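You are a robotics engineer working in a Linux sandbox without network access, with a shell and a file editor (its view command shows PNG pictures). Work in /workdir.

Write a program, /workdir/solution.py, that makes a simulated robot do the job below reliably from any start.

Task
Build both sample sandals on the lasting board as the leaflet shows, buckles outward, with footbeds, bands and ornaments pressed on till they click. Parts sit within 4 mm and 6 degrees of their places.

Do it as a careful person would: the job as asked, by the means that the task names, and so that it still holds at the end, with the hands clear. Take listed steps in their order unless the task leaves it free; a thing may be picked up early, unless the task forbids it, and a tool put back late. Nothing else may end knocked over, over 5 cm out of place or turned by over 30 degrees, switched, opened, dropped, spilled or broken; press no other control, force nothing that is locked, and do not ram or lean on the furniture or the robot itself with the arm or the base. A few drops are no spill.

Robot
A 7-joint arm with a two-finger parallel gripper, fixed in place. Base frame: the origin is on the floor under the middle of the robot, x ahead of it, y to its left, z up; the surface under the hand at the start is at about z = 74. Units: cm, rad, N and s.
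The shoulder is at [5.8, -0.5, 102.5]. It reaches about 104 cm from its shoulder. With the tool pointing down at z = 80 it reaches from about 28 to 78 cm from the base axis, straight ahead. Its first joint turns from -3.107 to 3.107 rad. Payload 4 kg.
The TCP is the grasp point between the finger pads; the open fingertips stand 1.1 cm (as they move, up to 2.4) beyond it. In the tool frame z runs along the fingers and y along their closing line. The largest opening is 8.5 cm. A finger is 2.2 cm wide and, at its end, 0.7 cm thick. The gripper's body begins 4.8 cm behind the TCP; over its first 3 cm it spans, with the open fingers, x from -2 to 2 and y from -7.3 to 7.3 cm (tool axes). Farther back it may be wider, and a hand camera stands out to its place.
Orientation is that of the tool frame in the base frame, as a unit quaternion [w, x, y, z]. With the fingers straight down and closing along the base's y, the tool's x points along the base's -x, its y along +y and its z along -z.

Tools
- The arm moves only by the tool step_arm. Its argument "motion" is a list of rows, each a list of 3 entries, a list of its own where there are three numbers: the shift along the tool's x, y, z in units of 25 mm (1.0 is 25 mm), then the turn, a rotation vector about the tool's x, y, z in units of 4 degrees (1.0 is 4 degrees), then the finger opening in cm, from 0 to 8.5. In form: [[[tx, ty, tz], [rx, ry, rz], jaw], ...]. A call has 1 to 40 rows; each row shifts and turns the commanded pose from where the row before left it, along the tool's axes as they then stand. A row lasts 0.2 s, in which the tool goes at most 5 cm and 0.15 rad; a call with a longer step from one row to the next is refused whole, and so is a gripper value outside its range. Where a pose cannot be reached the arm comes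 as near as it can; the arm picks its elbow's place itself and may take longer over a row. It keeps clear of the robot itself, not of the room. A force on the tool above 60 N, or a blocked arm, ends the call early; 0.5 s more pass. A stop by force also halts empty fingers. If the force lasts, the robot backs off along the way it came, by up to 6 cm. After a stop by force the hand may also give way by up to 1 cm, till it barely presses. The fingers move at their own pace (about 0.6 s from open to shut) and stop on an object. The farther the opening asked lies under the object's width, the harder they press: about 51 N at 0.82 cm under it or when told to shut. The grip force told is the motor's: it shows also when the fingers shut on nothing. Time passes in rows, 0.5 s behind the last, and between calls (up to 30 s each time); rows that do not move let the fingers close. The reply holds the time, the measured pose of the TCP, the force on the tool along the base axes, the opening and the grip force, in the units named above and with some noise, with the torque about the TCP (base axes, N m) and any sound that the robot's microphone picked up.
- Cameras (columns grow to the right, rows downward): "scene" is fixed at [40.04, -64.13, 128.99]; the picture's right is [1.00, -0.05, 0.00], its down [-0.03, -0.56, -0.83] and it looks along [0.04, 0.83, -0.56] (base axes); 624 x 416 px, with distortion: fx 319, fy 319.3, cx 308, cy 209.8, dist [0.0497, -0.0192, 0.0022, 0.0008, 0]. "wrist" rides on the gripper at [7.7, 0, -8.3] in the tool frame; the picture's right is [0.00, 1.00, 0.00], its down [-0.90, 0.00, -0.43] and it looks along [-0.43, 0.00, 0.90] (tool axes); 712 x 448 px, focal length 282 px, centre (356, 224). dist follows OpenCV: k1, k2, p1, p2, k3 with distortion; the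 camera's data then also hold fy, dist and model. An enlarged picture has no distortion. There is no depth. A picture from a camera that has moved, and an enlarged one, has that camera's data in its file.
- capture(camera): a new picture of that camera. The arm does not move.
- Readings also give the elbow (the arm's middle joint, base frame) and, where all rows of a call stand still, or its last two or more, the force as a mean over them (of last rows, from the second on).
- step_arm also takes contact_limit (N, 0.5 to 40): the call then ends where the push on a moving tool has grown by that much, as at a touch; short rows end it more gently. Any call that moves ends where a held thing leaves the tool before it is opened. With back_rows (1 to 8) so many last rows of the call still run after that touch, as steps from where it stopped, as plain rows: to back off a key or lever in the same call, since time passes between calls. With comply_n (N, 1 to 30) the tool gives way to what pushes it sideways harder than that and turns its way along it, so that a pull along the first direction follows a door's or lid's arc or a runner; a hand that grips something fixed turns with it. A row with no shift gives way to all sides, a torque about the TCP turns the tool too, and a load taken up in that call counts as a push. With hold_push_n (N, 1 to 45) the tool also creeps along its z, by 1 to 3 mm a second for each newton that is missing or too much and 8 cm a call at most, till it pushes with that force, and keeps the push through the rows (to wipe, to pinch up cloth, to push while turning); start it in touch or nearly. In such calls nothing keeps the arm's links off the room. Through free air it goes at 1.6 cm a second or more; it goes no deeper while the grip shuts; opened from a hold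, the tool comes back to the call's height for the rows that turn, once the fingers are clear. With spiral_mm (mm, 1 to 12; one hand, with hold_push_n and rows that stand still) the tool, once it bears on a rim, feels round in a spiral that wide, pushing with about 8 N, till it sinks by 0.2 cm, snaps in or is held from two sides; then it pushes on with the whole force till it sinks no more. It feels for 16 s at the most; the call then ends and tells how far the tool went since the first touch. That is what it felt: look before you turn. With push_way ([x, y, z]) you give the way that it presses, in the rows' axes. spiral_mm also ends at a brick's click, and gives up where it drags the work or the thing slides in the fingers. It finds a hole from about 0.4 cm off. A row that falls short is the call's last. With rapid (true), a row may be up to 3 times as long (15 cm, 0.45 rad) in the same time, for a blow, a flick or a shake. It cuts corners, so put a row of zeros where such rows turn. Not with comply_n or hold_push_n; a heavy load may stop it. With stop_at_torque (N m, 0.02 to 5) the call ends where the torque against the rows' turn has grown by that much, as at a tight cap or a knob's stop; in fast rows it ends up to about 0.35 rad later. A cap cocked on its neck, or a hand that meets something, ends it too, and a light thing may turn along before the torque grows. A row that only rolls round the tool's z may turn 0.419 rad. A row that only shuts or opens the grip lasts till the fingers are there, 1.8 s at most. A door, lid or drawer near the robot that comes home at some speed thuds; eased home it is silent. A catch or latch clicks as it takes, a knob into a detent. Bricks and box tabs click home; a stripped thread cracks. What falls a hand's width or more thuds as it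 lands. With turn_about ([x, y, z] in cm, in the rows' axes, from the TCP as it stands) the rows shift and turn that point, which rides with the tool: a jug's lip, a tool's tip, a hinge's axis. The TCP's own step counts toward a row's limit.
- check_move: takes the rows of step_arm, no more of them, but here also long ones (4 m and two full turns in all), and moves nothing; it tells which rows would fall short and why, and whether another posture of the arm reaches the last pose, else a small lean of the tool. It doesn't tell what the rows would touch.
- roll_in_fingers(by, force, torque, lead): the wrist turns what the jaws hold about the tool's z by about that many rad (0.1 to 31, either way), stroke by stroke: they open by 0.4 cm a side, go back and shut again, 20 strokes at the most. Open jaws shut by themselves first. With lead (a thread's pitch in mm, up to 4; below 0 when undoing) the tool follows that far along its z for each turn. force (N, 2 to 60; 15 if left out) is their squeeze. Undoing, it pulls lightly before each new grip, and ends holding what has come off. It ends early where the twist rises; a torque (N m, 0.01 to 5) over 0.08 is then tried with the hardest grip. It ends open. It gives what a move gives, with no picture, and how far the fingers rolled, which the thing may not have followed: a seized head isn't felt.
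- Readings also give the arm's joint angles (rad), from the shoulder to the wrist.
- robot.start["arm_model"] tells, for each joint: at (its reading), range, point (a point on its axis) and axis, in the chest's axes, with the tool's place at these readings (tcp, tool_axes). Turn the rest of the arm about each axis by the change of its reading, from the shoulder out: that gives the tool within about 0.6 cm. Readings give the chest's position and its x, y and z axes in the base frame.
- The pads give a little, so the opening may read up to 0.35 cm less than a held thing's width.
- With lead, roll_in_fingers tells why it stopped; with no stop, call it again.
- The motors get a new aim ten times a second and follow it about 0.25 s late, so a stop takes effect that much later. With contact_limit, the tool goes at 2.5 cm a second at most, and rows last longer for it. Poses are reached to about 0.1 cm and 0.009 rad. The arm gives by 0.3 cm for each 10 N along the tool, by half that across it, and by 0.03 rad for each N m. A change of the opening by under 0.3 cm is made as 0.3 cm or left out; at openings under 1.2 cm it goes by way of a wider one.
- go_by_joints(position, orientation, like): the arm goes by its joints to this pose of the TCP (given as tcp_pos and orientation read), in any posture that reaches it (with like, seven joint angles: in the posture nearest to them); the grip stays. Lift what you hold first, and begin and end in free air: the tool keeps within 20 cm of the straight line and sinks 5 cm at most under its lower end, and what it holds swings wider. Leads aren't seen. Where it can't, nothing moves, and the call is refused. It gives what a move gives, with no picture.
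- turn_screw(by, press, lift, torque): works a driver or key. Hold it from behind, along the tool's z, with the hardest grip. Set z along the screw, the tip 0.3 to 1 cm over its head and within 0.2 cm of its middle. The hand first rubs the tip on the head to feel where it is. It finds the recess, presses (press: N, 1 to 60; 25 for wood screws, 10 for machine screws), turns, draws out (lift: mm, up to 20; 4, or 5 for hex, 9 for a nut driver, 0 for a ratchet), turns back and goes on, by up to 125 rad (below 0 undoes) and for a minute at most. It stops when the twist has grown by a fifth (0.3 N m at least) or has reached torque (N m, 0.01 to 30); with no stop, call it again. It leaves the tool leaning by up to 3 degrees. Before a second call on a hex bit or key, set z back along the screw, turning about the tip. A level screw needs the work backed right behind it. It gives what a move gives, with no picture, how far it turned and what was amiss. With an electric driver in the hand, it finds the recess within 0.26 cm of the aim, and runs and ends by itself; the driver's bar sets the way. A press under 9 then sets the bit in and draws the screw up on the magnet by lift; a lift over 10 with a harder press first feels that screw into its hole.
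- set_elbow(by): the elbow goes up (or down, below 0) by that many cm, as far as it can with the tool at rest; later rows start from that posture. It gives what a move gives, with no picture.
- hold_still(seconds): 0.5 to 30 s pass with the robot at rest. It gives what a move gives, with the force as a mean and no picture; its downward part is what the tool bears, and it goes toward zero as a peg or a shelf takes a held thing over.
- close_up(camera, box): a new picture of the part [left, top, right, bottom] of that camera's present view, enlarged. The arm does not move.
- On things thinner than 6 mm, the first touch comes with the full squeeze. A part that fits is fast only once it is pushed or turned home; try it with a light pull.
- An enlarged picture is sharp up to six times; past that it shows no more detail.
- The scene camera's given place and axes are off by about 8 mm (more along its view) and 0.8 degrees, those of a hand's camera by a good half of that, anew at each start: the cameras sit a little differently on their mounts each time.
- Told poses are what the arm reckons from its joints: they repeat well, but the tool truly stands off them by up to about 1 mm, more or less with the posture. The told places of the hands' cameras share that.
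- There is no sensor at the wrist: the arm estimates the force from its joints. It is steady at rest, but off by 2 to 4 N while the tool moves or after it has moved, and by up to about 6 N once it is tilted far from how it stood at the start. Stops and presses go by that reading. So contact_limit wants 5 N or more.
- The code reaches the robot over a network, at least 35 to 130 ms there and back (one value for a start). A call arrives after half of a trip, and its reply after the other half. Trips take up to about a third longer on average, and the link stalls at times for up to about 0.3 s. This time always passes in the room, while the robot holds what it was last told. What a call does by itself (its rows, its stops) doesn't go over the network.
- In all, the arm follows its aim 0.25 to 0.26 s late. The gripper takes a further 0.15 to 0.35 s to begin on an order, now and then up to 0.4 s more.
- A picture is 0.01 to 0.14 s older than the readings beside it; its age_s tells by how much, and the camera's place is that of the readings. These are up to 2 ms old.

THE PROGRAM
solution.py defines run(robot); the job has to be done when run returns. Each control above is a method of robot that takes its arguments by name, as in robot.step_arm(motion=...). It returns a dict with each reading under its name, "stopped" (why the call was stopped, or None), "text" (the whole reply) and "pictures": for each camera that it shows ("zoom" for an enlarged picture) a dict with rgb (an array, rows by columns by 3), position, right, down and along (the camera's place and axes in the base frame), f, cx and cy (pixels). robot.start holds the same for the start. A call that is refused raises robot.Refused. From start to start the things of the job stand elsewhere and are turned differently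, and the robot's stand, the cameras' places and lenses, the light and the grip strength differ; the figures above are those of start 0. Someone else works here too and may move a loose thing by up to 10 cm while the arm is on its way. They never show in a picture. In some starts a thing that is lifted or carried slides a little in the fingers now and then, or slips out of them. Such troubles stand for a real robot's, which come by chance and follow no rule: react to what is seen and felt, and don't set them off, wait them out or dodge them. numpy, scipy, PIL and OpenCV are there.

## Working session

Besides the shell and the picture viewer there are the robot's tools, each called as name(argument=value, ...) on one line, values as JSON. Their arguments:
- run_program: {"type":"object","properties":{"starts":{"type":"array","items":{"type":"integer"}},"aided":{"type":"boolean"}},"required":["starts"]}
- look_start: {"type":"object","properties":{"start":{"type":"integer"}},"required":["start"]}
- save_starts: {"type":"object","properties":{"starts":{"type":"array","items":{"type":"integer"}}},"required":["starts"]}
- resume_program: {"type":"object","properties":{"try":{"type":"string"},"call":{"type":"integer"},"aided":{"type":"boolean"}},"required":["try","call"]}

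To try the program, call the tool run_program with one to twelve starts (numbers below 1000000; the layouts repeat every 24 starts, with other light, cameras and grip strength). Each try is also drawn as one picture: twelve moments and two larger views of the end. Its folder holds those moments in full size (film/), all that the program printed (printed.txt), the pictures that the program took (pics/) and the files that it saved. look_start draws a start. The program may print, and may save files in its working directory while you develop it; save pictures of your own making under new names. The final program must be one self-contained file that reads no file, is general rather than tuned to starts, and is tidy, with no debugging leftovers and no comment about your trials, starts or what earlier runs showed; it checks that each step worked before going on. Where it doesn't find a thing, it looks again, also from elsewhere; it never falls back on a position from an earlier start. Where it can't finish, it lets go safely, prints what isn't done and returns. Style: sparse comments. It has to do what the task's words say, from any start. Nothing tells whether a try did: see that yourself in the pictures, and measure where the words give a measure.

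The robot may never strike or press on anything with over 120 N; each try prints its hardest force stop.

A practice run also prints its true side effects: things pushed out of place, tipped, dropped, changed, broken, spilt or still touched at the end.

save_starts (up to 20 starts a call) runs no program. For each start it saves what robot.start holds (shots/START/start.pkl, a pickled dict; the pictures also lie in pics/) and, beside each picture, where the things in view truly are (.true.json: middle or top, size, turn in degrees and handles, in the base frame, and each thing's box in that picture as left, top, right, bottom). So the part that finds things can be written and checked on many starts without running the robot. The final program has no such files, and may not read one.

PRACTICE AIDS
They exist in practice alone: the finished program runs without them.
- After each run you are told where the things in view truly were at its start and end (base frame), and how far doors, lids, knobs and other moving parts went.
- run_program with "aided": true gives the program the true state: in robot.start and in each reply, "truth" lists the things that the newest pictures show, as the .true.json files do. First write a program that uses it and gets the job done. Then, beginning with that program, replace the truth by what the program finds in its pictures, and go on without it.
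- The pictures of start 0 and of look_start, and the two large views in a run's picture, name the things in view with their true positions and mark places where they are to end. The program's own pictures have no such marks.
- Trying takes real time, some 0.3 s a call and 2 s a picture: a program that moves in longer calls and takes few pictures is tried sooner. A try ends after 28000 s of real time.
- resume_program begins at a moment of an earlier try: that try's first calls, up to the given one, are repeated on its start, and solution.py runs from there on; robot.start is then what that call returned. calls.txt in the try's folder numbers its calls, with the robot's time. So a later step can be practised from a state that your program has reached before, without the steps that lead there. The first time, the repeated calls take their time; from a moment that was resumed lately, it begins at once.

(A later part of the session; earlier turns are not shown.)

```bash
cd /workdir; cat src/a_head.py src/b_shapes.py src/c_view.py src/d_parts.py
```

```text
"""Builds the two sample sandals on the lasting board. Units: cm, rad, N."""
import contextlib
import copy
import functools
import itertools

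import cv2
import numpy as np
from scipy.optimize import least_squares
from scipy.sparse.csgraph import dijkstra
from scipy.spatial import KDTree
from scipy.spatial.transform import Rotation

X, Y, Z = np.eye(3)
TABLE = 74.0


def turn(axis, angle):
    vectors = np.multiply.outer(angle, axis)
    return Rotation.from_rotvec(vectors.reshape(-1, 3)).as_matrix().reshape(np.shape(angle) + (3, 3))


def pose(R=np.eye(3), p=(0, 0, 0)):
    T = np.zeros(np.broadcast_shapes(np.shape(R)[:-2], np.shape(p)[:-1]) + (4, 4))
    T[..., :3, :3], T[..., :3, 3], T[..., 3, 3] = R, p, 1
    return T


def shift(x=0.0, y=0.0, z=0.0):
    return pose(p=(x, y, z))


def planar(x, y, yaw, z=TABLE):
    return pose(turn(Z, yaw), (x, y, z))


def twist(v):
    return pose(Rotation.from_rotvec(v[3:]).as_matrix(), v[:3])


def untwist(T):
    return np.r_[T[:3, 3], Rotation.from_matrix(T[:3, :3]).as_rotvec()]


def inv(T):
    R = np.swapaxes(T[..., :3, :3], -1, -2)
    return pose(R, -(R @ T[..., :3, 3:])[..., 0])


def apply(T, points):
    return points @ T[:3, :3].T + T[:3, 3]


def unit(v):
    return v / (np.linalg.norm(v, axis=-1, keepdims=True) + 1e-12)


def heading(v):
    return np.arctan2(v[1], v[0])


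def apart(A, B):
    v = untwist(inv(A) @ B)
    return np.linalg.norm(v[:3]), np.linalg.norm(v[3:])


def grid(*axes):
    return np.stack(np.meshgrid(*axes, indexing='ij'), -1).reshape(-1, len(axes))


class Trouble(Exception):
    """A step did not work."""


# ---------------------------------------------------------------- shapes

class Shape:
    """Edge samples and solids of a thing, in its own frame."""

    def __init__(self):
        self.points = self.tangents = self.faces_a = self.faces_b = np.zeros((0, 3))
        self.smooth = np.zeros(0, bool)
        self.marks = np.zeros(0, bool)
        self.solids = []
        self.hulls = []

    def add_edges(self, points, tangents, face_a, face_b, smooth=False, mark=False):
        def more(old, new):
            return np.concatenate([old, np.broadcast_to(new, (len(points),) + old.shape[1:])])
        self.points, self.tangents = more(self.points, points), more(self.tangents, tangents)
        self.faces_a, self.faces_b = more(self.faces_a, face_a), more(self.faces_b, face_b)
        self.smooth, self.marks = more(self.smooth, smooth), more(self.marks, mark)

    def add_mark(self, outline, z, step):
        """A drawn line, or the rim of a hole, on a top face."""
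        points, tangents = resample(outline, step)
        self.add_edges(points + z * Z, tangents, Z, Z, mark=True)

    def add_prism(self, outline, low, high, step, frame=np.eye(4), mark=False):
        R = frame[:3, :3]
        points, tangents = resample(outline, step)
        outward = np.cross(tangents, Z)
        for z, face in ((low, -Z), (high, Z)):
            self.add_edges(apply(frame, points + z * Z), tangents @ R.T, R @ face, outward @ R.T, mark=mark)
        corners = np.c_[outline, np.zeros(len(outline))]
        after = np.cross(unit(np.roll(corners, -1, 0) - corners), Z)
        before = np.roll(after, 1, 0)
        bend = np.cross(before, after)[:, 2]
        keep = bend > 1e-3
        count = int(np.ceil((high - low) / step))
        for z in low + (np.arange(count) + 0.5) * (high - low) / count:
            self.add_edges(apply(frame, corners[keep] + z * Z), R @ Z, before[keep] @ R.T, after[keep] @ R.T,
                           smooth=bend[keep] < 0.9, mark=mark)
        origin = outline.min(0) - 0.1
        raster = np.zeros(tuple(np.ceil((outline.max(0) + 0.1 - origin) * 50).astype(int)[::-1]), np.uint8)
        cv2.fillPoly(raster, [np.round((outline - origin) * 50 - 0.5).astype(np.int32)], 1)
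        self.solids.append((inv(frame), origin, cv2.erode(raster, np.ones((3, 3))), low, high))
        self.hulls.append([apply(frame, corners + z * Z) for z in (low, high)])

    def squeezed(self, held, share):
        """The shape as it looks when the fingers have squeezed it to a share of its width."""
        squeeze = inv(held) @ np.diag([1, share, 1, 1]) @ held
        shape = copy.copy(self)
        shape.points, shape.tangents = apply(squeeze, self.points), self.tangents @ squeeze[:3, :3].T
        shape.solids = [(frame @ np.linalg.inv(squeeze), *rest) for frame, *rest in self.solids]
        return shape

    def contains(self, points):
        inside = np.zeros(points.shape[:-1], bool)
        for frame, origin, raster, low, high in self.solids:
            q = apply(frame, points)
            cell = np.clip(((q[..., :2] - origin) * 50).astype(int), 0, np.array(raster.shape[::-1]) - 1)
            inside |= (raster[cell[..., 1], cell[..., 0]] > 0) & (q[..., 2] > low + 0.02) & (q[..., 2] < high - 0.02)
        return inside


def resample(outline, step):
    ring = np.c_[np.vstack([outline, outline[:1]]), np.zeros(len(outline) + 1)]
    run = np.r_[0, np.cumsum(np.linalg.norm(np.diff(ring, axis=0), axis=1))]
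    count = max(8, int(run[-1] / step))
    at = (np.arange(count) + 0.5) * run[-1] / count
    side = np.searchsorted(run, at) - 1
    tangents = unit(ring[side + 1] - ring[side])
    return ring[side] + tangents * (at - run[side])[:, None], tangents


def circle(radius, x=0.0, y=0.0, count=32):
    angle = np.arange(count) * 2 * np.pi / count
    return np.c_[x + radius * np.cos(angle), y + radius * np.sin(angle)]


def rectangle(length, width, x=0.0, y=0.0):
    return np.array([[-1, -1], [1, -1], [1, 1], [-1, 1]]) * [length / 2, width / 2] + [x, y]


def rounded(length, width, radius):
    angle = np.linspace(0, np.pi / 2, 6)
    middles = rectangle(length - 2 * radius, width - 2 * radius)
    return np.vstack([middle + radius * np.c_[np.cos(angle + start), np.sin(angle + start)]
                      for middle, start in zip(middles, np.pi / 2 * np.arange(2, 6))])


def grown(outline, by):
    along = unit(np.roll(outline, -1, 0) - np.roll(outline, 1, 0))
    return outline + by * np.c_[along[:, 1], -along[:, 0]]


def sided(outline, side):
    return outline if side > 0 else outline[::-1] * [1, -1]


def hull_of(points):
    return cv2.convexHull(points[:, :2].astype(np.float32))[:, 0].astype(float)


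def drawn(outlines, shape):
    image = np.zeros(shape, np.uint8)
    for outline in outlines:
        cv2.fillPoly(image, [(outline * 16 + 0.5).astype(np.int32)], 1, shift=4)
    return image


def swollen(mask, radius):
    size = 2 * int(round(radius)) + 1
    return cv2.dilate(mask.astype(np.uint8), cv2.getStructuringElement(cv2.MORPH_ELLIPSE, (size, size))) > 0


# ---------------------------------------------------------------- seeing

def fingertip(gap):
    """How far the fingertips stand beyond the TCP."""
    return np.sqrt(5.7 ** 2 - (gap / 2 - 0.54) ** 2) - 3.23


def hand_boxes(gap):
    """Middles and half sizes of fingers, links and palm, in the tool frame."""
    tip, boxes = fingertip(gap), [[0, 0, -8.7, 2.0, 3.8, 3.4], [0, 0, -8.3, 1.3, 5.9 + gap / 6, 2.7]]
    for side in (-1, 1):
        boxes += [[0, side * (gap / 2 + 0.37), tip - 0.7, 1.1, 0.37, 0.7],
                  [0, side * (gap / 2 + 0.67), tip - 2.7, 1.1, 0.67, 1.3],
                  [0, side * (gap / 2 + 1.5), tip - 5.6, 2.0, 1.6, 1.7]]
    return np.array(boxes)


def behind_hand(eye, points, gap):
    rays = points - eye + 1e-9
    hidden = np.zeros(points.shape[:-1], bool)
    for box in hand_boxes(gap):
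        a, b = ((box[:3] + s * (box[3:] + 0.15) - eye) / rays for s in (-1, 1))
        enter, leave = np.minimum(a, b).max(-1), np.maximum(a, b).min(-1)
        hidden |= (enter < leave) & (leave > 0) & (enter < 1)
    return hidden


def told_camera(picture):
    u, _, vt = np.linalg.svd(np.column_stack([picture['right'], picture['down'], picture['along']]))
    return pose(u @ vt, picture['position'])


class View:
    """A picture of the wrist camera."""

    def __init__(self, picture, tool, mount, correction, gap):
        self.told, self.tool, self.gap = tool @ mount, tool, gap
        self.camera = self.told @ correction
        self.f, self.centre = picture['f'], np.array([picture['cx'], picture['cy']], float)
        self.rgb = cv2.GaussianBlur(np.asarray(picture['rgb'], np.float32), (0, 0), 0.7)
        self.size = np.array(self.rgb.shape[1::-1])

    def project(self, points, camera=None):
        camera = self.camera if camera is None else camera
        q = (points - camera[:3, 3]) @ camera[:3, :3]
        return self.f * q[..., :2] / np.maximum(q[..., 2:], 0.1) + self.centre

    def sample(self, pixels, image=None):
        at = (pixels - 0.5).astype(np.float32)
        return cv2.remap(self.rgb if image is None else image, at[..., 0], at[..., 1], cv2.INTER_LINEAR,
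                         borderMode=cv2.BORDER_REPLICATE)

    def shows(self, points):
        """Which points are in the picture and not behind the hand."""
        pixels = self.project(points)
        to_tool = inv(self.tool)
        return (((pixels > 4) & (pixels < self.size - 4)).all(-1)
                & ~behind_hand(apply(to_tool, self.camera[:3, 3]), apply(to_tool, points), self.gap))

    def visible_edges(self, shape, T, others=()):
        eye = apply(inv(T), self.camera[:3, 3]) - shape.points
        front_a, front_b = (shape.faces_a * eye).sum(1) > 0, (shape.faces_b * eye).sum(1) > 0
        index = np.flatnonzero(np.where(shape.smooth, front_a != front_b, front_a | front_b))
        points = apply(T, shape.points[index])
        shown = self.shows(points)
        index, points = index[shown], points[shown]
        rays = points[:, None] + unit(self.camera[:3, 3] - points)[:, None] * np.r_[0.1:8:0.12, 8:14:0.2][:, None]
        hidden = np.zeros(len(index), bool)
        for solid, place in [(shape, T), *others]:
            hidden |= solid.contains(apply(inv(place), rays)).any(1)
        return index[~hidden]


class Edges:
    """What a view shows across each visible edge sample of a shape near the pose T."""

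    def __init__(self, view, shape, T, reach, others=()):
        self.view, self.index = view, view.visible_edges(shape, T, others)
        if len(self.index) < 12:
            raise Trouble('too little of the thing is in view')
        self.points, self.marks = shape.points[self.index], shape.marks[self.index]
        world = apply(T, self.points)
        self.pixels = view.project(world)
        along = unit(view.project(world + 0.01 * shape.tangents[self.index] @ T[:3, :3].T) - self.pixels)
        self.normals = np.c_[along[:, 1], -along[:, 0]]
        self.scale = view.f / np.linalg.norm(world.mean(0) - view.camera[:3, 3])
        half = int(np.ceil(reach * self.scale)) + 4
        self.offsets = np.arange(-half, half + 0.1, 0.5)
        line = self.pixels[:, None] + self.offsets[:, None] * self.normals[:, None]
        colour = sum(view.sample(line + s * along[:, None]) for s in (-1.5, 0, 1.5)) / 3
        self.slope = np.linalg.norm(np.gradient(colour, 0.5, axis=1), axis=2)
        light = cv2.blur(colour.mean(2), (9, 1)) + 30
        self.strength = self.slope / light
        s = self.strength
        self.peaks = np.zeros(s.shape, bool)
        self.peaks[:, 1:-1] = ((self.slope[:, 1:-1] >= self.slope[:, :-2]) & (self.slope[:, 1:-1] > self.slope[:, 2:])
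                               & (s[:, 1:-1] > 0.035) & (self.slope[:, 1:-1] > 2.5))

    def moved(self, T, camera=None):
        """How far each sample lies across its edge at another pose, in pixels."""
        return ((self.view.project(apply(T, self.points), camera) - self.pixels) * self.normals).sum(1)

    def scores(self, moves, blur):
        """Support by the picture for each row of moves."""
        ridge = np.where(self.peaks, self.strength / (self.strength + 0.06), 0).astype(np.float32)
        ridge = cv2.dilate(ridge, np.ones((1, 2 * int(blur * self.scale) + 1)))
        ridge = cv2.GaussianBlur(ridge, (0, 1), max(1.5, blur * self.scale), sigmaY=0.01)
        column = np.clip(np.round(2 * (moves - self.offsets[0])).astype(np.int32), 0, len(self.offsets) - 1)
        return ridge[np.arange(len(ridge)), column].sum(-1)

    def found(self, expected, spread):
        """The likeliest edge on each line, and its weight."""
        weight = self.strength / (self.strength + 0.15) * self.peaks
        weight = weight * np.exp(-0.5 * ((self.offsets - expected[:, None]) / spread) ** 2)
        row, j = np.arange(len(weight)), np.clip(weight.argmax(1), 1, len(self.offsets) - 2)
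        a, b, c = (self.slope[row, j + k] for k in (-1, 0, 1))
        fine = np.clip((a - c) / (2 * (a - 2 * b + c) - 1e-6), -1, 1)
        return self.offsets[j] + 0.5 * fine, weight[row, j]


def derivative(function, count):
    zero = function(np.zeros(count))
    return np.column_stack([(function(step) - zero) * 1e4 for step in np.eye(count) * 1e-4])


def fit(views, shape, guess, spread, frame=np.eye(4), others=(), search=True):
    """The pose that best matches the edges in the views, and the share of edges that were found.

    spread: how far the guess may be off along and about the axes of frame (given in the shape's axes).
    """
    spread, back = np.asarray(spread, float), inv(frame)
    lever = np.linalg.norm(apply(back, shape.points), axis=1).max()
    size = spread * [1, 1, 1, lever, lever, lever]
    free = np.argsort(-size)[:3]

    def at(v):
        return guess @ frame @ twist(v) @ back

    def slopes(edges, v):
        return derivative(lambda d: edges.moved(at(v + d)), 6)

    v = np.zeros(6)
    for share in (1.0, 0.25) if search else ():
        seen = [Edges(view, shape, at(v), share * size[free].sum(), others) for view in views]
        step = max(share * size.max() / 8, 0.03)
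        trials = np.zeros((1, 6)) + grid(*(np.linspace(-1, 1, 2 * int(np.ceil(share * size[k] / step)) + 1)
                                           * share * spread[k] for k in free)) @ np.eye(6)[free]
        score = sum(e.scores(trials.astype(np.float32) @ slopes(e, v).T.astype(np.float32), step) for e in seen)
        v = v + trials[np.argmax(score * (1 - 0.03 * (((v + trials) / spread) ** 2).sum(1)))]
    for reach in (0.12, 0.05):
        seen = [Edges(view, shape, at(v), 3 * reach, others) for view in views]
        for _ in range(5):
            H, g = np.diag(4 / spread ** 2), -4 * v / spread ** 2
            for e in seen:
                J, now = slopes(e, v), e.moved(at(v))
                target, weight = e.found(now, max(1.2, 0.6 * reach * e.scale))
                weight = weight / (1 + (target - now) ** 2) * 0.3
                H, g = H + J.T @ (J * weight[:, None]), g + J.T @ (weight * (target - now))
            v = v + np.linalg.solve(H, g)
    return at(v), support(views, shape, at(v), others)


def support(views, shape, T, others=(), marks=None):
    hits = []
    for view in views:
        e = Edges(view, shape, T, 0.1, others)
        target, weight = e.found(np.zeros(len(e.index)), 1.5)
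        hit = (np.abs(target) < max(1.2, 0.04 * e.scale)) & (weight > 0.03)
        hits.append(hit if marks is None else hit[e.marks == marks])
    hits = np.concatenate(hits)
    return hits.sum() / max(len(hits), 6)


# ---------------------------------------------------------------- the parts
# Board and soles: x towards the heel, y towards the right sandal. Bands: x along the sole, z from the feet up.

SOLE = np.array([
    (-10.99, -0.52), (-10.74, -1.41), (-10.49, -2), (-10.26, -2.36), (-9.98, -2.7), (-9.45, -3.1),
    (-8.51, -3.51), (-7.76, -3.69), (-4.51, -3.69), (-3.71, -3.6), (-1.95, -3.26), (-0.04, -2.76),
    (0.96, -2.61), (4.92, -2.62), (7.18, -2.8), (7.78, -2.79), (8.43, -2.69), (9.03, -2.54), (9.53, -2.37),
    (9.92, -2.14), (10.21, -1.89), (10.62, -1.36), (10.87, -0.72), (11, -0.18), (10.98, 0.22), (10.81, 0.86),
    (10.61, 1.37), (10.32, 1.76), (9.98, 2.07), (9.54, 2.34), (8.49, 2.68), (7.69, 2.81), (3.38, 2.92),
    (1.42, 3.05), (0.06, 3.21), (-0.98, 3.41), (-2.18, 3.58), (-3.94, 3.75), (-4.68, 3.78), (-5.62, 3.73),
    (-6.17, 3.65), (-7.67, 3.33), (-8.52, 3.01), (-9.51, 2.44), (-9.82, 2.22), (-10.2, 1.85), (-10.65, 1.21),
    (-10.97, 0.37)])
LEFT, RIGHT = -1, 1
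BOARD_TOP, RECESS, SANDAL_Y = 2.0, 0.3, 5.2
THICKNESS = {'outsole': 0.7, 'midsole': 1.0, 'footbed': 1.0}
PEGS, PEG_TOP = (-5.0, 7.8), 2.2
SLOT_DEPTH, WALL, STUD = 0.6, 0.3, 0.55
# Place on the right footbed (x, y), half width, height and breadth.
BANDS = {'toe band': (-6.62, -0.18, 2.89, 3.3, 2.0),
         'buckle band': (-2.78, 0.18, 2.735, 4.29, 2.0),
         'instep band': (1.2, 0.2, 2.2, 5.29, 2.2)}
ORNAMENTS = {'concho': 'instep band', 'flower': 'toe band'}
LEAFLET_WIDTH, LEAFLET_SIDE = 42.0, np.array([(0, 0), (-15.5, 26.5), (-16.5, 26.5), (-19.3, 0)])
ARCH_AXES = pose(np.array([[0, 0, 1], [1, 0, 0], [0, 1, 0]]))


def leaflet_shape():
    shape = Shape()
    run, rise = LEAFLET_SIDE[1]
    length = np.hypot(run, rise)
    shape.add_prism(rectangle(length, LEAFLET_WIDTH, -length / 2), -0.3, 0, 0.7, pose(turn(Y, np.arctan2(rise, -run))))
    return shape


def last_shape():
    shape = Shape()
    for middle, scale, top in ((0, (0.98, 0.85), 1.2), (0.4, (0.92, 0.72), 2.6), (3.8, (0.61, 0.48), 4.3), (6.5, (0.35, 0.3), 6.6)):
        shape.add_prism(sided(SOLE[::2] * scale + [middle, 0], LEFT), 0, top, 2.0)
    return shape


def recesses():
    return [sided(grown(SOLE, 0.17) + [0, SANDAL_Y], side) for side in (LEFT, RIGHT)]


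def board_shape():
    shape = Shape()
    shape.add_prism(rounded(24.8, 20.84, 1.0), 0, BOARD_TOP, 0.5)
    for outline in recesses():
        shape.add_mark(outline, BOARD_TOP, 0.5)
    return shape


def sole_shape(kind, side):
    shape = Shape()
    shape.add_prism(sided(SOLE, side), 0, THICKNESS[kind] - 0.08, 0.35)
    if kind == 'outsole':
        for x in PEGS:
            shape.add_prism(circle(0.35, x, count=12), THICKNESS[kind], PEG_TOP, 0.25, mark=True)
    if kind == 'midsole':
        for x in PEGS:
            shape.add_mark(circle(0.455, x), THICKNESS[kind] - 0.12, 0.2)
    if kind == 'footbed':
        for x, y, half, _, breadth in BANDS.values():
            for leg in (-half, half):
                shape.add_mark(rectangle(breadth + 0.17, 0.47, x, side * y + leg), THICKNESS[kind] - 0.03, 0.2)
    return shape


def arch_of(kind):
    """Points (y, z) along the middle of a band's wall, and the way it runs at each."""
    _, _, half, height, _ = BANDS[kind]
    angle = np.linspace(0, np.pi, 41)
    radius = (np.abs(np.cos(angle)) ** 2.8 + np.sin(angle) ** 2.8) ** (-1 / 2.8)
    arch = np.c_[half * radius * np.cos(angle), SLOT_DEPTH + (height - SLOT_DEPTH) * radius * np.sin(angle)]
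    arch = np.vstack([(half, 0), arch, (-half, 0)])
    return arch, unit(np.gradient(arch, axis=0))


def band_shape(kind):
    _, _, _, height, breadth = BANDS[kind]
    arch, along = arch_of(kind)
    out = np.c_[along[:, 1], -along[:, 0]] * WALL / 2
    shape = Shape()
    shape.add_prism(np.vstack([arch + out, (arch - out)[::-1]]), -breadth / 2, breadth / 2, 0.2, ARCH_AXES)
    if kind == 'buckle band':
        frame = pose(turn(X, np.radians(-54)), (0, 2.355, 3.645))
        shape.add_prism(rounded(2.0, 2.0, 0.25), -0.13, 0.13, 0.2, frame, mark=True)
    else:
        shape.add_prism(circle(0.225, count=12), 0, STUD - 0.05, 0.15, shift(z=height + WALL / 2), mark=True)
    return shape


def ornament_shape(kind):
    shape = Shape()
    if kind == 'concho':
        shape.add_prism(circle(1.2), 0, 0.65, 0.12)
    else:
        angle = np.arange(96) * 2 * np.pi / 96
        shape.add_prism(circle(1.0, count=96) * (1.058 + 0.294 * np.abs(np.cos(4 * angle)))[:, None], 0, 0.7, 0.12)
        shape.add_mark(circle(0.5), 0.82, 0.12)
    return shape


def lying(kind, up):
    """A band on one of its rims, with its middle over the origin."""
    _, _, _, height, breadth = BANDS[kind]
    return shift(z=breadth / 2) @ pose(turn(Y, -up * np.pi / 2)) @ shift(z=-height / 2)


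def finger_grasps(x, z, lean, yaw, y, width):
    """Tool poses in a part's frame, with the camera on either side.

    The fingers close along y, their tips are centred on (x, z), and the hand leans from z towards x.
    """
    for flip in (0, np.pi):
        R = turn(Z, yaw) @ turn(Y, lean) @ pointing_down(flip)
        yield pose(R, np.array([x, y, z]) - fingertip(width - 0.2) * R[:, 2]), width


def pinch_point(lean):
    """Where the middle of the fingertips lies from their lowest corner, when that bears near a given spot."""
    return -np.clip(2 * lean, -0.7, 0.7) * np.cos(lean), 1.1 * abs(np.sin(lean))


def sole_grasps(kind, side):
    points = resample(sided(SOLE, side), 0.1)[0]
    for x, lean in itertools.product((2.6, 4.6, -5.4, 7.4), np.radians(range(-56, 57, 7))):
        near = points[np.abs(points[:, 0] - x) < 0.8]
        lines = [np.polyfit(near[near[:, 1] * s > 0, 0] - x, near[near[:, 1] * s > 0, 1], 1) for s in (-1, 1)]
        slope, y = np.mean(lines, 0)
        dx, dz = pinch_point(lean)
        for grasp, width in finger_grasps(x + dx, 0.14 + dz, lean, slope, y, lines[1][1] - lines[0][1]):
            # The soft outsole droops and turns when it is held far from its middle.
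            yield grasp, width, (0.3 if kind == 'outsole' else 0.08) * abs(x - 1) + lean ** 2


def band_grasps(kind):
    _, _, half, _, breadth = BANDS[kind]
    for lean in np.radians(range(-146, 147, 4)):
        if abs(lean) > 1.1 and round(np.degrees(lean)) % 12 not in (2, 10):
            continue
        dx, dz = pinch_point(lean)
        z = SLOT_DEPTH + 0.25 + dz if abs(lean) < 1.1 else 1.45
        spots = [dx] * int(abs(lean) < 0.9) + [np.sign(lean) * (0.16 - breadth / 2 + 1.1 * abs(np.cos(lean)))] * int(abs(lean) > 0.45)
        for x in spots:
            for grasp, width in finger_grasps(x, z, lean, 0, 0, 2 * half + WALL):
                yield grasp, width, 0.4 * abs(x - dx) * (abs(lean) < 1.1)


def wall_grasps(kind):
    """Pinches of the wall of a band that lies on its rim; they serve only to fetch it from an awkward place."""
    arch, along = arch_of(kind)
    spots = [np.argmax(along @ (np.cos(angle), np.sin(angle))) for angle in np.radians((93, 120, 150, 180, 210, 240, 267))]
    for k, up, lean in itertools.product(spots, (1, -1), np.radians((0, 36, -36, 45, -45, 54, -54))):
        way, curved = np.r_[0, along[k]], k in spots[1:-1]
        rim = pose(np.column_stack([way, np.cross(up * X, way), up * X]), np.r_[up * BANDS[kind][4] / 2, arch[k]])
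        for grasp, width in finger_grasps(-lean, pinch_point(lean)[1] - 1.0, lean, 0, 0.2 * up * curved, WALL + 0.6):
            yield rim @ grasp, width, 1.5 + 0.3 * curved


def ornament_grasps(kind):
    for yaw, lean in itertools.product(np.radians(range(0, 360, 45 if kind == 'flower' else 15)),
                                       np.radians(range(0, 57, 7))):
        dx, dz = pinch_point(lean)
        for grasp, width in finger_grasps(0, 0.14 + dz, lean, yaw, 0, 2.7 if kind == 'flower' else 2.4):
            yield shift(*turn(Z, yaw) @ X * dx) @ grasp, width, lean ** 2


class Part:
    """A part of one sandal: its shape, how it rests and is held, where it is, and where it belongs on its base."""

    def __init__(self, kind, side, base):
        self.kind, self.side, self.base = kind, side, base
        self.name = f"{'left' if side == LEFT else 'right'} {kind}"
        self.pose, self.done, self.clicked, self.picks, self.presses = None, False, False, 0, 0
        self.clicks = kind not in ('outsole', 'midsole')
        self.rests, turns = [np.eye(4)], 1
        if kind in THICKNESS:
            self.shape, grasps = sole_shape(kind, side), sole_grasps(kind, side)
            self.seat = shift(z=THICKNESS[base.kind]) if base else shift(0, side * SANDAL_Y, BOARD_TOP - RECESS)
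            self.depth = PEG_TOP - sum(THICKNESS[below.kind] for below in self.bases()) if base else RECESS
            self.top = np.array([1.4, 0, THICKNESS[kind]])
        elif kind in BANDS:
            self.shape, grasps = band_shape(kind), [*band_grasps(kind), *wall_grasps(kind)]
            x, y, _, height, _ = BANDS[kind]
            self.seat = planar(x, side * y, np.pi * (side == LEFT), THICKNESS['footbed'] - SLOT_DEPTH)
            self.depth, self.top = SLOT_DEPTH, (height + WALL / 2) * Z
            turns = 1 if kind == 'buckle band' else 2
            self.rests += [lying(kind, 1), lying(kind, -1)][:3 - turns]
        else:
            self.shape, grasps = ornament_shape(kind), ornament_grasps(kind)
            self.seat, self.depth, self.top = shift(*base.top), STUD, 0.9 * Z
            turns = 8 if kind == 'flower' else 24
        self.symmetries = pose(turn(Z, np.arange(turns) * 2 * np.pi / turns))
        self.grasps, self.widths, self.costs = map(np.array, zip(*grasps))
        self.twins = KDTree(self.grasps.reshape(-1, 16)).query(
            (self.symmetries[:, None] @ self.grasps).reshape(turns, -1, 16))[1]
        self.points = np.vstack([ring for hull in self.shape.hulls for ring in hull])

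    def bases(self):
        return [self.base, *self.base.bases()] if self.base else []


def make_parts():
    """All parts, in the order in which the leaflet puts them on."""
    parts = {}
    order = [('outsole', None), ('midsole', 'outsole'), ('footbed', 'midsole'), ('instep band', 'footbed'),
             ('buckle band', 'footbed'), ('toe band', 'footbed'), *ORNAMENTS.items()]
    for (kind, base), side in itertools.product(order, (LEFT, RIGHT)):
        parts[kind, side] = Part(kind, side, parts.get((base, side)))
    return list(parts.values())
```

```bash
cd /workdir; cat src/e_arm.py src/f_room.py src/g_eyes.py
```

```text
# ---------------------------------------------------------------- the arm

SHOULDER = np.array([6.0, 0.0, 102.48])
UPPER, FORE, HAND = 42.08, 31.44, 30.95
HALF_TURN = np.diag([-1.0, -1.0, 1.0])
OPEN = 8.5
GIVE = np.array([0.02, 0.02, 0.06])  # cm for each N


def pointing_down(yaw, pitch=0.0):
    """Tool axes with the camera's side towards yaw and the fingers leaning that way by pitch."""
    return turn(Z, yaw) @ np.diag([1.0, -1.0, -1.0]) @ turn(Y, pitch)


def joints_for(T):
    """Joint angles with the elbow up, and how far they keep from their limits (below 0: out of reach)."""
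    R = T[..., :3, :3]
    d = T[..., :3, 3] - HAND * R[..., 2] - SHOULDER
    q1 = np.arctan2(d[..., 1], d[..., 0])
    q4 = np.arccos(np.clip(((d ** 2).sum(-1) - UPPER ** 2 - FORE ** 2) / (2 * UPPER * FORE), -1, 1))
    q2 = (np.arctan2(np.hypot(d[..., 0], d[..., 1]), d[..., 2])
          - np.arctan2(FORE * np.sin(q4), UPPER + FORE * np.cos(q4)))
    M = np.swapaxes(turn(Z, q1) @ turn(Y, q2 + q4), -1, -2) @ R @ HALF_TURN
    sign = np.where(np.abs(np.arctan2(M[..., 1, 2], M[..., 0, 2])) < 2.3, 1, -1)
    q5 = -np.arctan2(sign * M[..., 1, 2], sign * M[..., 0, 2])
    q6 = sign * np.arccos(np.clip(M[..., 2, 2], -1, 1))
    q7 = -np.arctan2(sign * M[..., 2, 1], -sign * M[..., 2, 0])
    slack = np.min([q4 - 0.3, 2.4 - q4, 1.95 - np.abs(q6), np.abs(q6) - 0.12, 2.85 - np.abs(q7), 2.8 - np.abs(q1)], 0)
    return np.stack([q1, q2, 0 * q1, q4, q5, q6, q7], -1), slack


def links(q):
    """Elbow, wrist and tool pose at the joint angles q."""
    R = turn(Z, q[..., 0]) @ turn(Y, q[..., 1])
    elbow = SHOULDER + UPPER * R[..., 2]
    R = R @ turn(Z, -q[..., 2]) @ turn(Y, q[..., 3])
    wrist = elbow + FORE * R[..., 2]
    R = R @ turn(Z, -q[..., 4]) @ turn(Y, q[..., 5]) @ turn(Z, -q[..., 6]) @ HALF_TURN
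    return elbow, wrist, pose(R, wrist + HAND * R[..., 2])


def tool_pose(reply):
    return pose(Rotation.from_quat(np.roll(reply['orientation'], -1)).as_matrix(), reply['tcp_pos'])


class Arm:
    """The robot's controls, with the latest readings and the pose last asked for."""

    def __init__(self, robot):
        self.robot, self.jaw, self.clicks, self.unloaded = robot, OPEN, 0, np.zeros(3)
        self.note(robot.start, tool_pose(robot.start))

    def note(self, reply, aim):
        self.tool, self.joints = tool_pose(reply), np.array(reply['joint angles'])
        self.force, self.gap = np.array(reply['contact_force']), reply['finger_gap']
        self.stopped, self.squeezing = reply['stopped'], reply['finger_force'] > 5
        self.aim = self.tool if self.stopped else aim
        self.clicks += reply['text'].partition('heard:')[2].count('snap')
        return self.stopped

    def glide(self, target=None, jaw=None, step=2.0, rest=0, **options):
        """Goes straight to target in rows of at most step; returns why it stopped early, if it did."""
        target = self.aim if target is None else target
        self.jaw = self.jaw if jaw is None else jaw
        whole = untwist(inv(self.aim) @ target)
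        count = int(np.clip(np.ceil(max(np.linalg.norm(whole[:3]) / step, np.linalg.norm(whole[3:]) / 0.08)),
                            1, 40 - rest))
        poses = [twist(whole * k / count) for k in range(count + 1)]
        moves = [untwist(inv(a) @ b) for a, b in zip(poses, poses[1:])] + [np.zeros(6)] * rest
        rows = [[(v[:3] / 2.5).tolist(), (np.degrees(v[3:]) / 4).tolist(), float(self.jaw)] for v in moves]
        start = self.aim
        if self.note(self.robot.step_arm(motion=rows, **options), target) and 'as far along' in self.stopped:
            done = apply(inv(start), self.tool[:3, 3]) @ whole[:3] / (whole[:3] @ whole[:3] + 1e-6)
            self.aim = start @ twist(whole * np.clip(done, 0, 1))
        return self.stopped

    def grip(self, jaw):
        return self.glide(jaw=float(np.clip(jaw, 0, OPEN)), rest=2)

    def move(self, target, **options):
        if self.glide(target, **options):
            raise Trouble(f'the arm {self.stopped}')

    def touch(self, target, step=0.15):
        """Goes slowly towards target until something is felt; the force is noisy, so a touch must repeat."""
        self.unloaded, last = self.force, None
        for _ in range(4):
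            if self.glide(target, step=step, contact_limit=6) and 'as was asked' not in self.stopped:
                raise Trouble(f'the arm {self.stopped}')
            if not self.stopped or apart(self.tool, target)[0] < 0.45 or last is not None and apart(self.tool, last)[0] < 0.2:
                return
            last = self.tool

    def press(self, limit, floor):
        """Pushes straight down, harder while nothing gives, until it clicks, reaches floor or slides off.

        Then it eases off and returns the force that it came to.
        """
        clicks, level, first, force = self.clicks, self.aim[:3, :3], self.tool, min(12, limit)
        for _ in range(14):
            height, missing = self.tool[2, 3], force * Z - (self.force - self.unloaded)
            if (height < floor or self.clicks > clicks or (force == limit and missing[2] < 2)
                    or np.linalg.norm((self.tool - first)[:2, 3]) > 0.35):
                break
            if self.glide(pose(first[:3, :3] @ self.tool[:3, :3].T @ self.aim[:3, :3],
                               self.aim[:3, 3] - np.clip(missing * GIVE, -0.7, 0.7)), step=0.25, rest=1):
                break
            if height - self.tool[2, 3] < 0.15:
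                force = min(force + 7, limit)
        reached = (self.force - self.unloaded)[2]
        self.glide(pose(level, self.tool[:3, 3]), step=1.0)
        return reached

    def feel_round(self, force):
        """Feels round in a small spiral for the hole under the held part."""
        reply = self.robot.step_arm(motion=[[[0, 0, 0], [0, 0, 0], float(self.jaw)]] * 2, hold_push_n=force,
                                    spiral_mm=3, push_way=(-self.tool[2, :3]).tolist())
        self.note(reply, self.aim + pose(p=reply['tcp_pos']) - pose(p=self.tool[:3, 3]))

    def swing(self, joints, halvings=3):
        """Goes by the joints; a move that the robot refuses is made in shorter pieces."""
        target = links(joints)[2]
        orientation = np.roll(Rotation.from_matrix(target[:3, :3]).as_quat(), 1)
        try:
            reply = self.robot.go_by_joints(position=target[:3, 3].tolist(), orientation=orientation.tolist(),
                                            like=joints.tolist())
        except self.robot.Refused:
            if not halvings:
                return self.glide(target)
            return self.swing((self.joints + joints) / 2, halvings - 1) or self.swing(joints, halvings - 1)
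        return self.note(reply, target)


# ---------------------------------------------------------------- keeping clear

CELL, EXTENT = 0.2, 125.0
MAST = np.array([-5.0, 16.0])


def box_points(box, step):
    middle, half = box[:3], box[3:]
    points = grid(*(np.linspace(-1, 1, int(np.ceil(2 * h / step)) + 1) for h in half))
    return middle + points[(np.abs(points) == 1).sum(1) >= 2] * half


@functools.lru_cache(None)
def hand_points(gap):
    """Points over the hand in the tool frame, and how far each keeps above things."""
    boxes = hand_boxes(gap)
    fingers = np.vstack([box_points(box, 0.75) for box in boxes[[2, 3, 5, 6]]])
    housings = np.array([[8.3, 0, -9.7, 1.7, 1.3, 1.8], [-2.8, 0, -11, 2.8, 1.9, 2.5], [3.9, 0, -15.8, 3.9, 4.7, 1.8]])
    body = [box_points(box, 1.6) for box in [*boxes[[0, 1, 4, 7]], *housings]]
    body = np.vstack(body + [np.c_[circle(4.0, count=12), np.full(12, z)] for z in (-10, -14, -18)])
    return np.vstack([fingers, body]), np.r_[np.full(len(fingers), 0.03), np.full(len(body), 0.5)]


def cells(points):
    return np.clip(((points[..., :2] + EXTENT) / CELL).astype(np.int32), 0, int(2 * EXTENT / CELL) - 1)


class Room:
    """What stands about: heights over the table, the leaflet, the scene camera and the robot's mast."""

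    def __init__(self, camera, leaflet=None, level=TABLE):
        self.camera, self.leaflet = camera, leaflet
        self.heights = np.full((int(2 * EXTENT / CELL),) * 2, level, np.float32)

    def add(self, shape, T, margin=0.25):
        for low, high in shape.hulls:
            low, high = apply(T, low), apply(T, high)
            upright = abs(unit(high[0] - low[0])[2]) > 0.99
            self.fill(low[:, :2] if upright else hull_of(np.vstack([low, high])), max(*low[:, 2], *high[:, 2]), margin)

    def fill(self, outline, top, margin):
        corners = (outline + EXTENT) / CELL - 0.5
        low = np.maximum(corners.min(0) - margin / CELL - 1, 0).astype(int)
        high = (corners.max(0) + margin / CELL + 3).astype(int)
        patch = self.heights[low[1]:high[1], low[0]:high[0]]
        patch[swollen(drawn([corners - low], patch.shape), margin / CELL) & (patch < top)] = top

    def height(self, points):
        at = cells(points)
        return self.heights[at[..., 1], at[..., 0]]

    def to_leaflet(self, points):
        """Distance from the leaflet, or a little less."""
        if self.leaflet is None:
            return np.full(points.shape[:-1], 99.0)
        q = apply(inv(self.leaflet), points)
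        along = unit(np.diff(LEAFLET_SIDE, axis=0))
        out = np.c_[along[:, 1], -along[:, 0]]
        across = (q[..., ::2] @ out.T - (LEAFLET_SIDE[:-1] * out).sum(1)).max(-1)
        return np.hypot(np.maximum(across, 0), np.maximum(np.abs(q[..., 1]) - LEAFLET_WIDTH / 2, 0))

    def to_tall_things(self, points):
        return np.min([self.to_leaflet(points), np.linalg.norm(points - self.camera, axis=-1) - 4,
                       np.linalg.norm(points[..., :2] - MAST, axis=-1) - 4], 0)

    def arm_clearance(self, joints):
        elbow, wrist, tool = links(joints)
        palm = tool[..., :3, 3] - 12 * tool[..., :3, 2]
        clearance = np.inf
        for a, b, radius in ((SHOULDER + 0 * elbow, elbow, 4.7), (elbow, wrist, 4.6), (wrist, palm, 4.2)):
            axis = a[..., None, :] + np.linspace(0, 1, 18)[:, None] * (b - a)[..., None, :]
            clearance = np.minimum(clearance, self.to_tall_things(axis).min(-1) - radius)
        return np.minimum(clearance, (axis[..., 2] - self.height(axis)).min(-1) - 8)

    def hand_clearance(self, tools, gap, load=None):
        """Height to spare over things, and distance from the leaflet and the camera."""
        points, keep = hand_points(round(gap, 1))
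        if load is not None:
            points, keep = np.vstack([points, load]), np.r_[keep, np.zeros(len(load))]
        over, beside = np.zeros((2, len(tools)))
        for k in range(0, len(tools), 500):
            world = points @ np.swapaxes(tools[k:k + 500, :3, :3], 1, 2) + tools[k:k + 500, None, :3, 3]
            over[k:k + 500] = (world[..., 2] - self.height(world) - keep).min(1)
            beside[k:k + 500] = self.to_tall_things(world).min(1)
        return over, beside

    def allows(self, tools, gap, load=None, over=0.0):
        """Which of the tool poses the arm reaches without touching anything."""
        joints, slack = joints_for(tools)
        good = slack > 0
        if good.any():
            good[good] = self.arm_clearance(joints[good]) > 1.0
        if good.any():
            above, beside = self.hand_clearance(tools[good], gap, load)
            good[good] = (above > over) & (beside > 1.0)
        return good

    def passable(self, start, goal, gap, load):
        """Whether the joints can go evenly from start to goal with room to spare."""
        count = int(np.abs(goal - start).max() / 0.04 + np.abs(goal - start)[:4].max() / 0.015) + 3
        joints = np.linspace(start, goal, count)
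        tools = links(joints)[2]
        moved = np.abs(joints - start).max(1), np.abs(joints - goal).max(1)
        ease = np.clip(np.minimum(*moved) / 0.15, 0, 1)
        for free, wanted in zip((self.arm_clearance(joints), *self.hand_clearance(tools, gap, load)), (1.8, 1.5, 1.8)):
            ends = np.where(moved[0] < moved[1], free[0], free[-1]) - 0.15
            if (free < np.minimum(ends, wanted) * (1 - ease) + wanted * ease).any():
                return False
        return True

    def route(self, start, goal, gap, load=None):
        """Postures to pass through on the way to goal."""
        def above(joints):
            tool = links(joints)[2]
            inward = unit((SHOULDER - tool[:3, 3]) * [1, 1, 0])
            for up, back in [(5, 0), (5, 4), (11, 0), (11, 8), (20, 0), (20, 12), (34, 5), (34, 18)]:
                raised, slack = joints_for(shift(*(up * Z + back * inward)) @ tool)
                if slack > -0.1:
                    yield raised
            for lift in (0.12, 0.3, 0.55):
                yield joints - lift * np.eye(7)[1]

        stops = [start, goal, *above(start), *above(goal)]
        for stop in stops[2:]:
            stops += [np.r_[stop[:6], end[6]] for end in (start, goal) if abs(end[6] - stop[6]) > 0.5]
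        places = links(np.array(stops))[2][:, :3, 3]
        costs = (12 + np.linalg.norm(places[:, None] - places, axis=2)
                 + 4 * np.abs(np.array(stops)[:, None] - stops).max(2))
        checked = set()
        while True:
            before = dijkstra(costs, indices=0, return_predecessors=True)[1]
            if before[1] < 0:
                raise Trouble('there is no free way for the arm')
            path = [1]
            while path[0] != 0:
                path.insert(0, before[path[0]])
            for leg in zip(path, path[1:]):
                if leg not in checked and not self.passable(stops[leg[0]], stops[leg[1]], gap, load):
                    costs[leg] = np.inf
                    break
                checked.add(leg)
            else:
                return [hop for a, b in zip(path, path[1:]) for hop in hops(stops[a], stops[b])]


def hops(start, goal):
    """Splits a move of the joints into pieces in which the tool keeps near a straight line."""
    places = links(np.linspace(start, goal, 11))[2][:, :3, 3]
    bulge = np.linalg.norm(places - np.linspace(places[0], places[-1], 11), axis=1).max()
    if bulge < 9 and places[:, 2].min() > places[[0, -1], 2].min() - 2.5:
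        return [goal]
    middle = (start + goal) / 2
    return hops(start, middle) + hops(middle, goal)


# ---------------------------------------------------------------- taking pictures

class Eyes:
    """The wrist camera: where to look from, and how it really sits on the hand."""

    def __init__(self, arm):
        self.arm, self.correction = arm, np.eye(4)
        self.lens = arm.robot.start['pictures']['wrist']
        self.size = np.array(self.lens['rgb'].shape[1::-1])
        self.mount = inv(arm.tool) @ told_camera(self.lens)

    def pixels(self, points):
        """Where points, given in the tool frame, appear in the whole picture."""
        q = apply(inv(self.mount @ self.correction), points)
        return self.lens['f'] * q[..., :2] / np.maximum(q[..., 2:], 0.1) + [self.lens['cx'], self.lens['cy']]

    def misses(self, points):
        """Which points, given in the tool frame, are out of the picture or behind the hand."""
        pixels = self.pixels(points)
        return behind_hand(self.mount[:3, 3], points, self.arm.gap) | ((pixels < 10) | (pixels > self.size - 10)).any(-1)

    def look(self, points=None):
        """A picture from here, enlarged on the points if there are any."""
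        robot, zoom = self.arm.robot, 1
        if points is not None:
            pixels = np.clip(self.pixels(apply(inv(self.arm.tool), points)), 0, self.size)
            low, high = pixels.min(0), pixels.max(0)
            zoom = min(5, *(self.size / (high - low + 1)))
        if zoom < 1.1:
            reply = robot.capture(camera='wrist')
        else:
            half = self.size / zoom / 2
            middle = np.clip((low + high) / 2, half, self.size - half)
            box = np.round(np.r_[middle - half, middle + half]).astype(int)
            reply = robot.close_up(camera='wrist', box=box.tolist())
        picture = reply['pictures']['wrist' if zoom < 1.1 else 'zoom']
        # The arm steers by its own reading of the TCP, but the picture tells its axes more finely.
        tool = pose((told_camera(picture) @ inv(self.mount))[:3, :3], self.arm.tool[:3, 3])
        return View(picture, tool, self.mount, self.correction, self.arm.gap)

    def viewpoint(self, room, points, distance, yaw=None, avoid=()):
        """A tool pose that shows the points from about that distance and, as far as may be, from above."""
        middle, mount = (points.min(0) + points.max(0)) / 2, self.mount
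        yaws, pitch, row, far = grid(np.radians(range(0, 360, 15)), np.radians(range(-30, 51, 10)),
                                     (-0.45, -0.25, 0.0), (1, 1.25, 1.6)).T
        R = pointing_down(yaws, pitch)
        rays = (R @ mount[:3, :3] @ unit(np.c_[0 * row, row, 1 + 0 * row])[..., None])[..., 0]
        eyes = middle - distance * far[:, None] * rays
        tools = pose(R, eyes - R @ mount[:3, 3])
        joints, slack = joints_for(tools)
        keep = (slack > 0) & (rays[:, 2] < -0.6)
        tools, joints, rays, eyes, yaws, far = (a[keep] for a in (tools, joints, rays, eyes, yaws, far))
        hidden = self.misses((points - tools[:, None, :3, 3]) @ tools[:, :3, :3])
        for share in (0.1, 0.2, 0.35, 0.5, 0.7):
            hidden |= room.to_leaflet(points + share * (eyes[:, None] - points)) <= 0
        cost = (10 * hidden.mean(1) + 4 * (1 + rays[:, 2]) + 1.5 * (far - 1)
                + 0.15 * np.abs(joints - self.arm.joints).max(1))
        if yaw is not None:
            cost += 1 - np.cos(yaws - yaw)
        for view in avoid:
            cost += 3 * np.exp(-np.linalg.norm(eyes - view.camera[:3, 3], axis=1) / 6)
        for some in np.array_split(np.argsort(cost), len(cost) // 100 + 1):
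            good = some[room.allows(tools[some], self.arm.gap, over=2.0)]
            if len(good):
                return tools[good[0]]
        raise Trouble('there is no place to look from')

    def calibrate(self, views, shape, places):
        """Finds the camera's correction from views of one thing on the table; returns that thing's pose."""
        seen = [Edges(view, shape, place, 0.15) for view, place in zip(views, places)]
        found = [e.found(np.zeros(len(e.index)), 1.5) for e in seen]

        def misses(v):
            parts = [(e.moved(planar(*v[6:]), e.view.told @ twist(v[:6])) - target) * np.sqrt(weight) / e.scale
                     for e, (target, weight) in zip(seen, found)]
            return np.concatenate(parts + [0.1 * v[:3], 5 * v[3:6]])

        guess = np.r_[np.zeros(6), places[0][:2, 3], heading(places[0][:, 0])]
        v = least_squares(misses, guess, loss='soft_l1', f_scale=0.05).x
        self.correction = twist(v[:6])
        for view in views:
            view.camera = view.told @ self.correction
        return planar(*v[6:])
```

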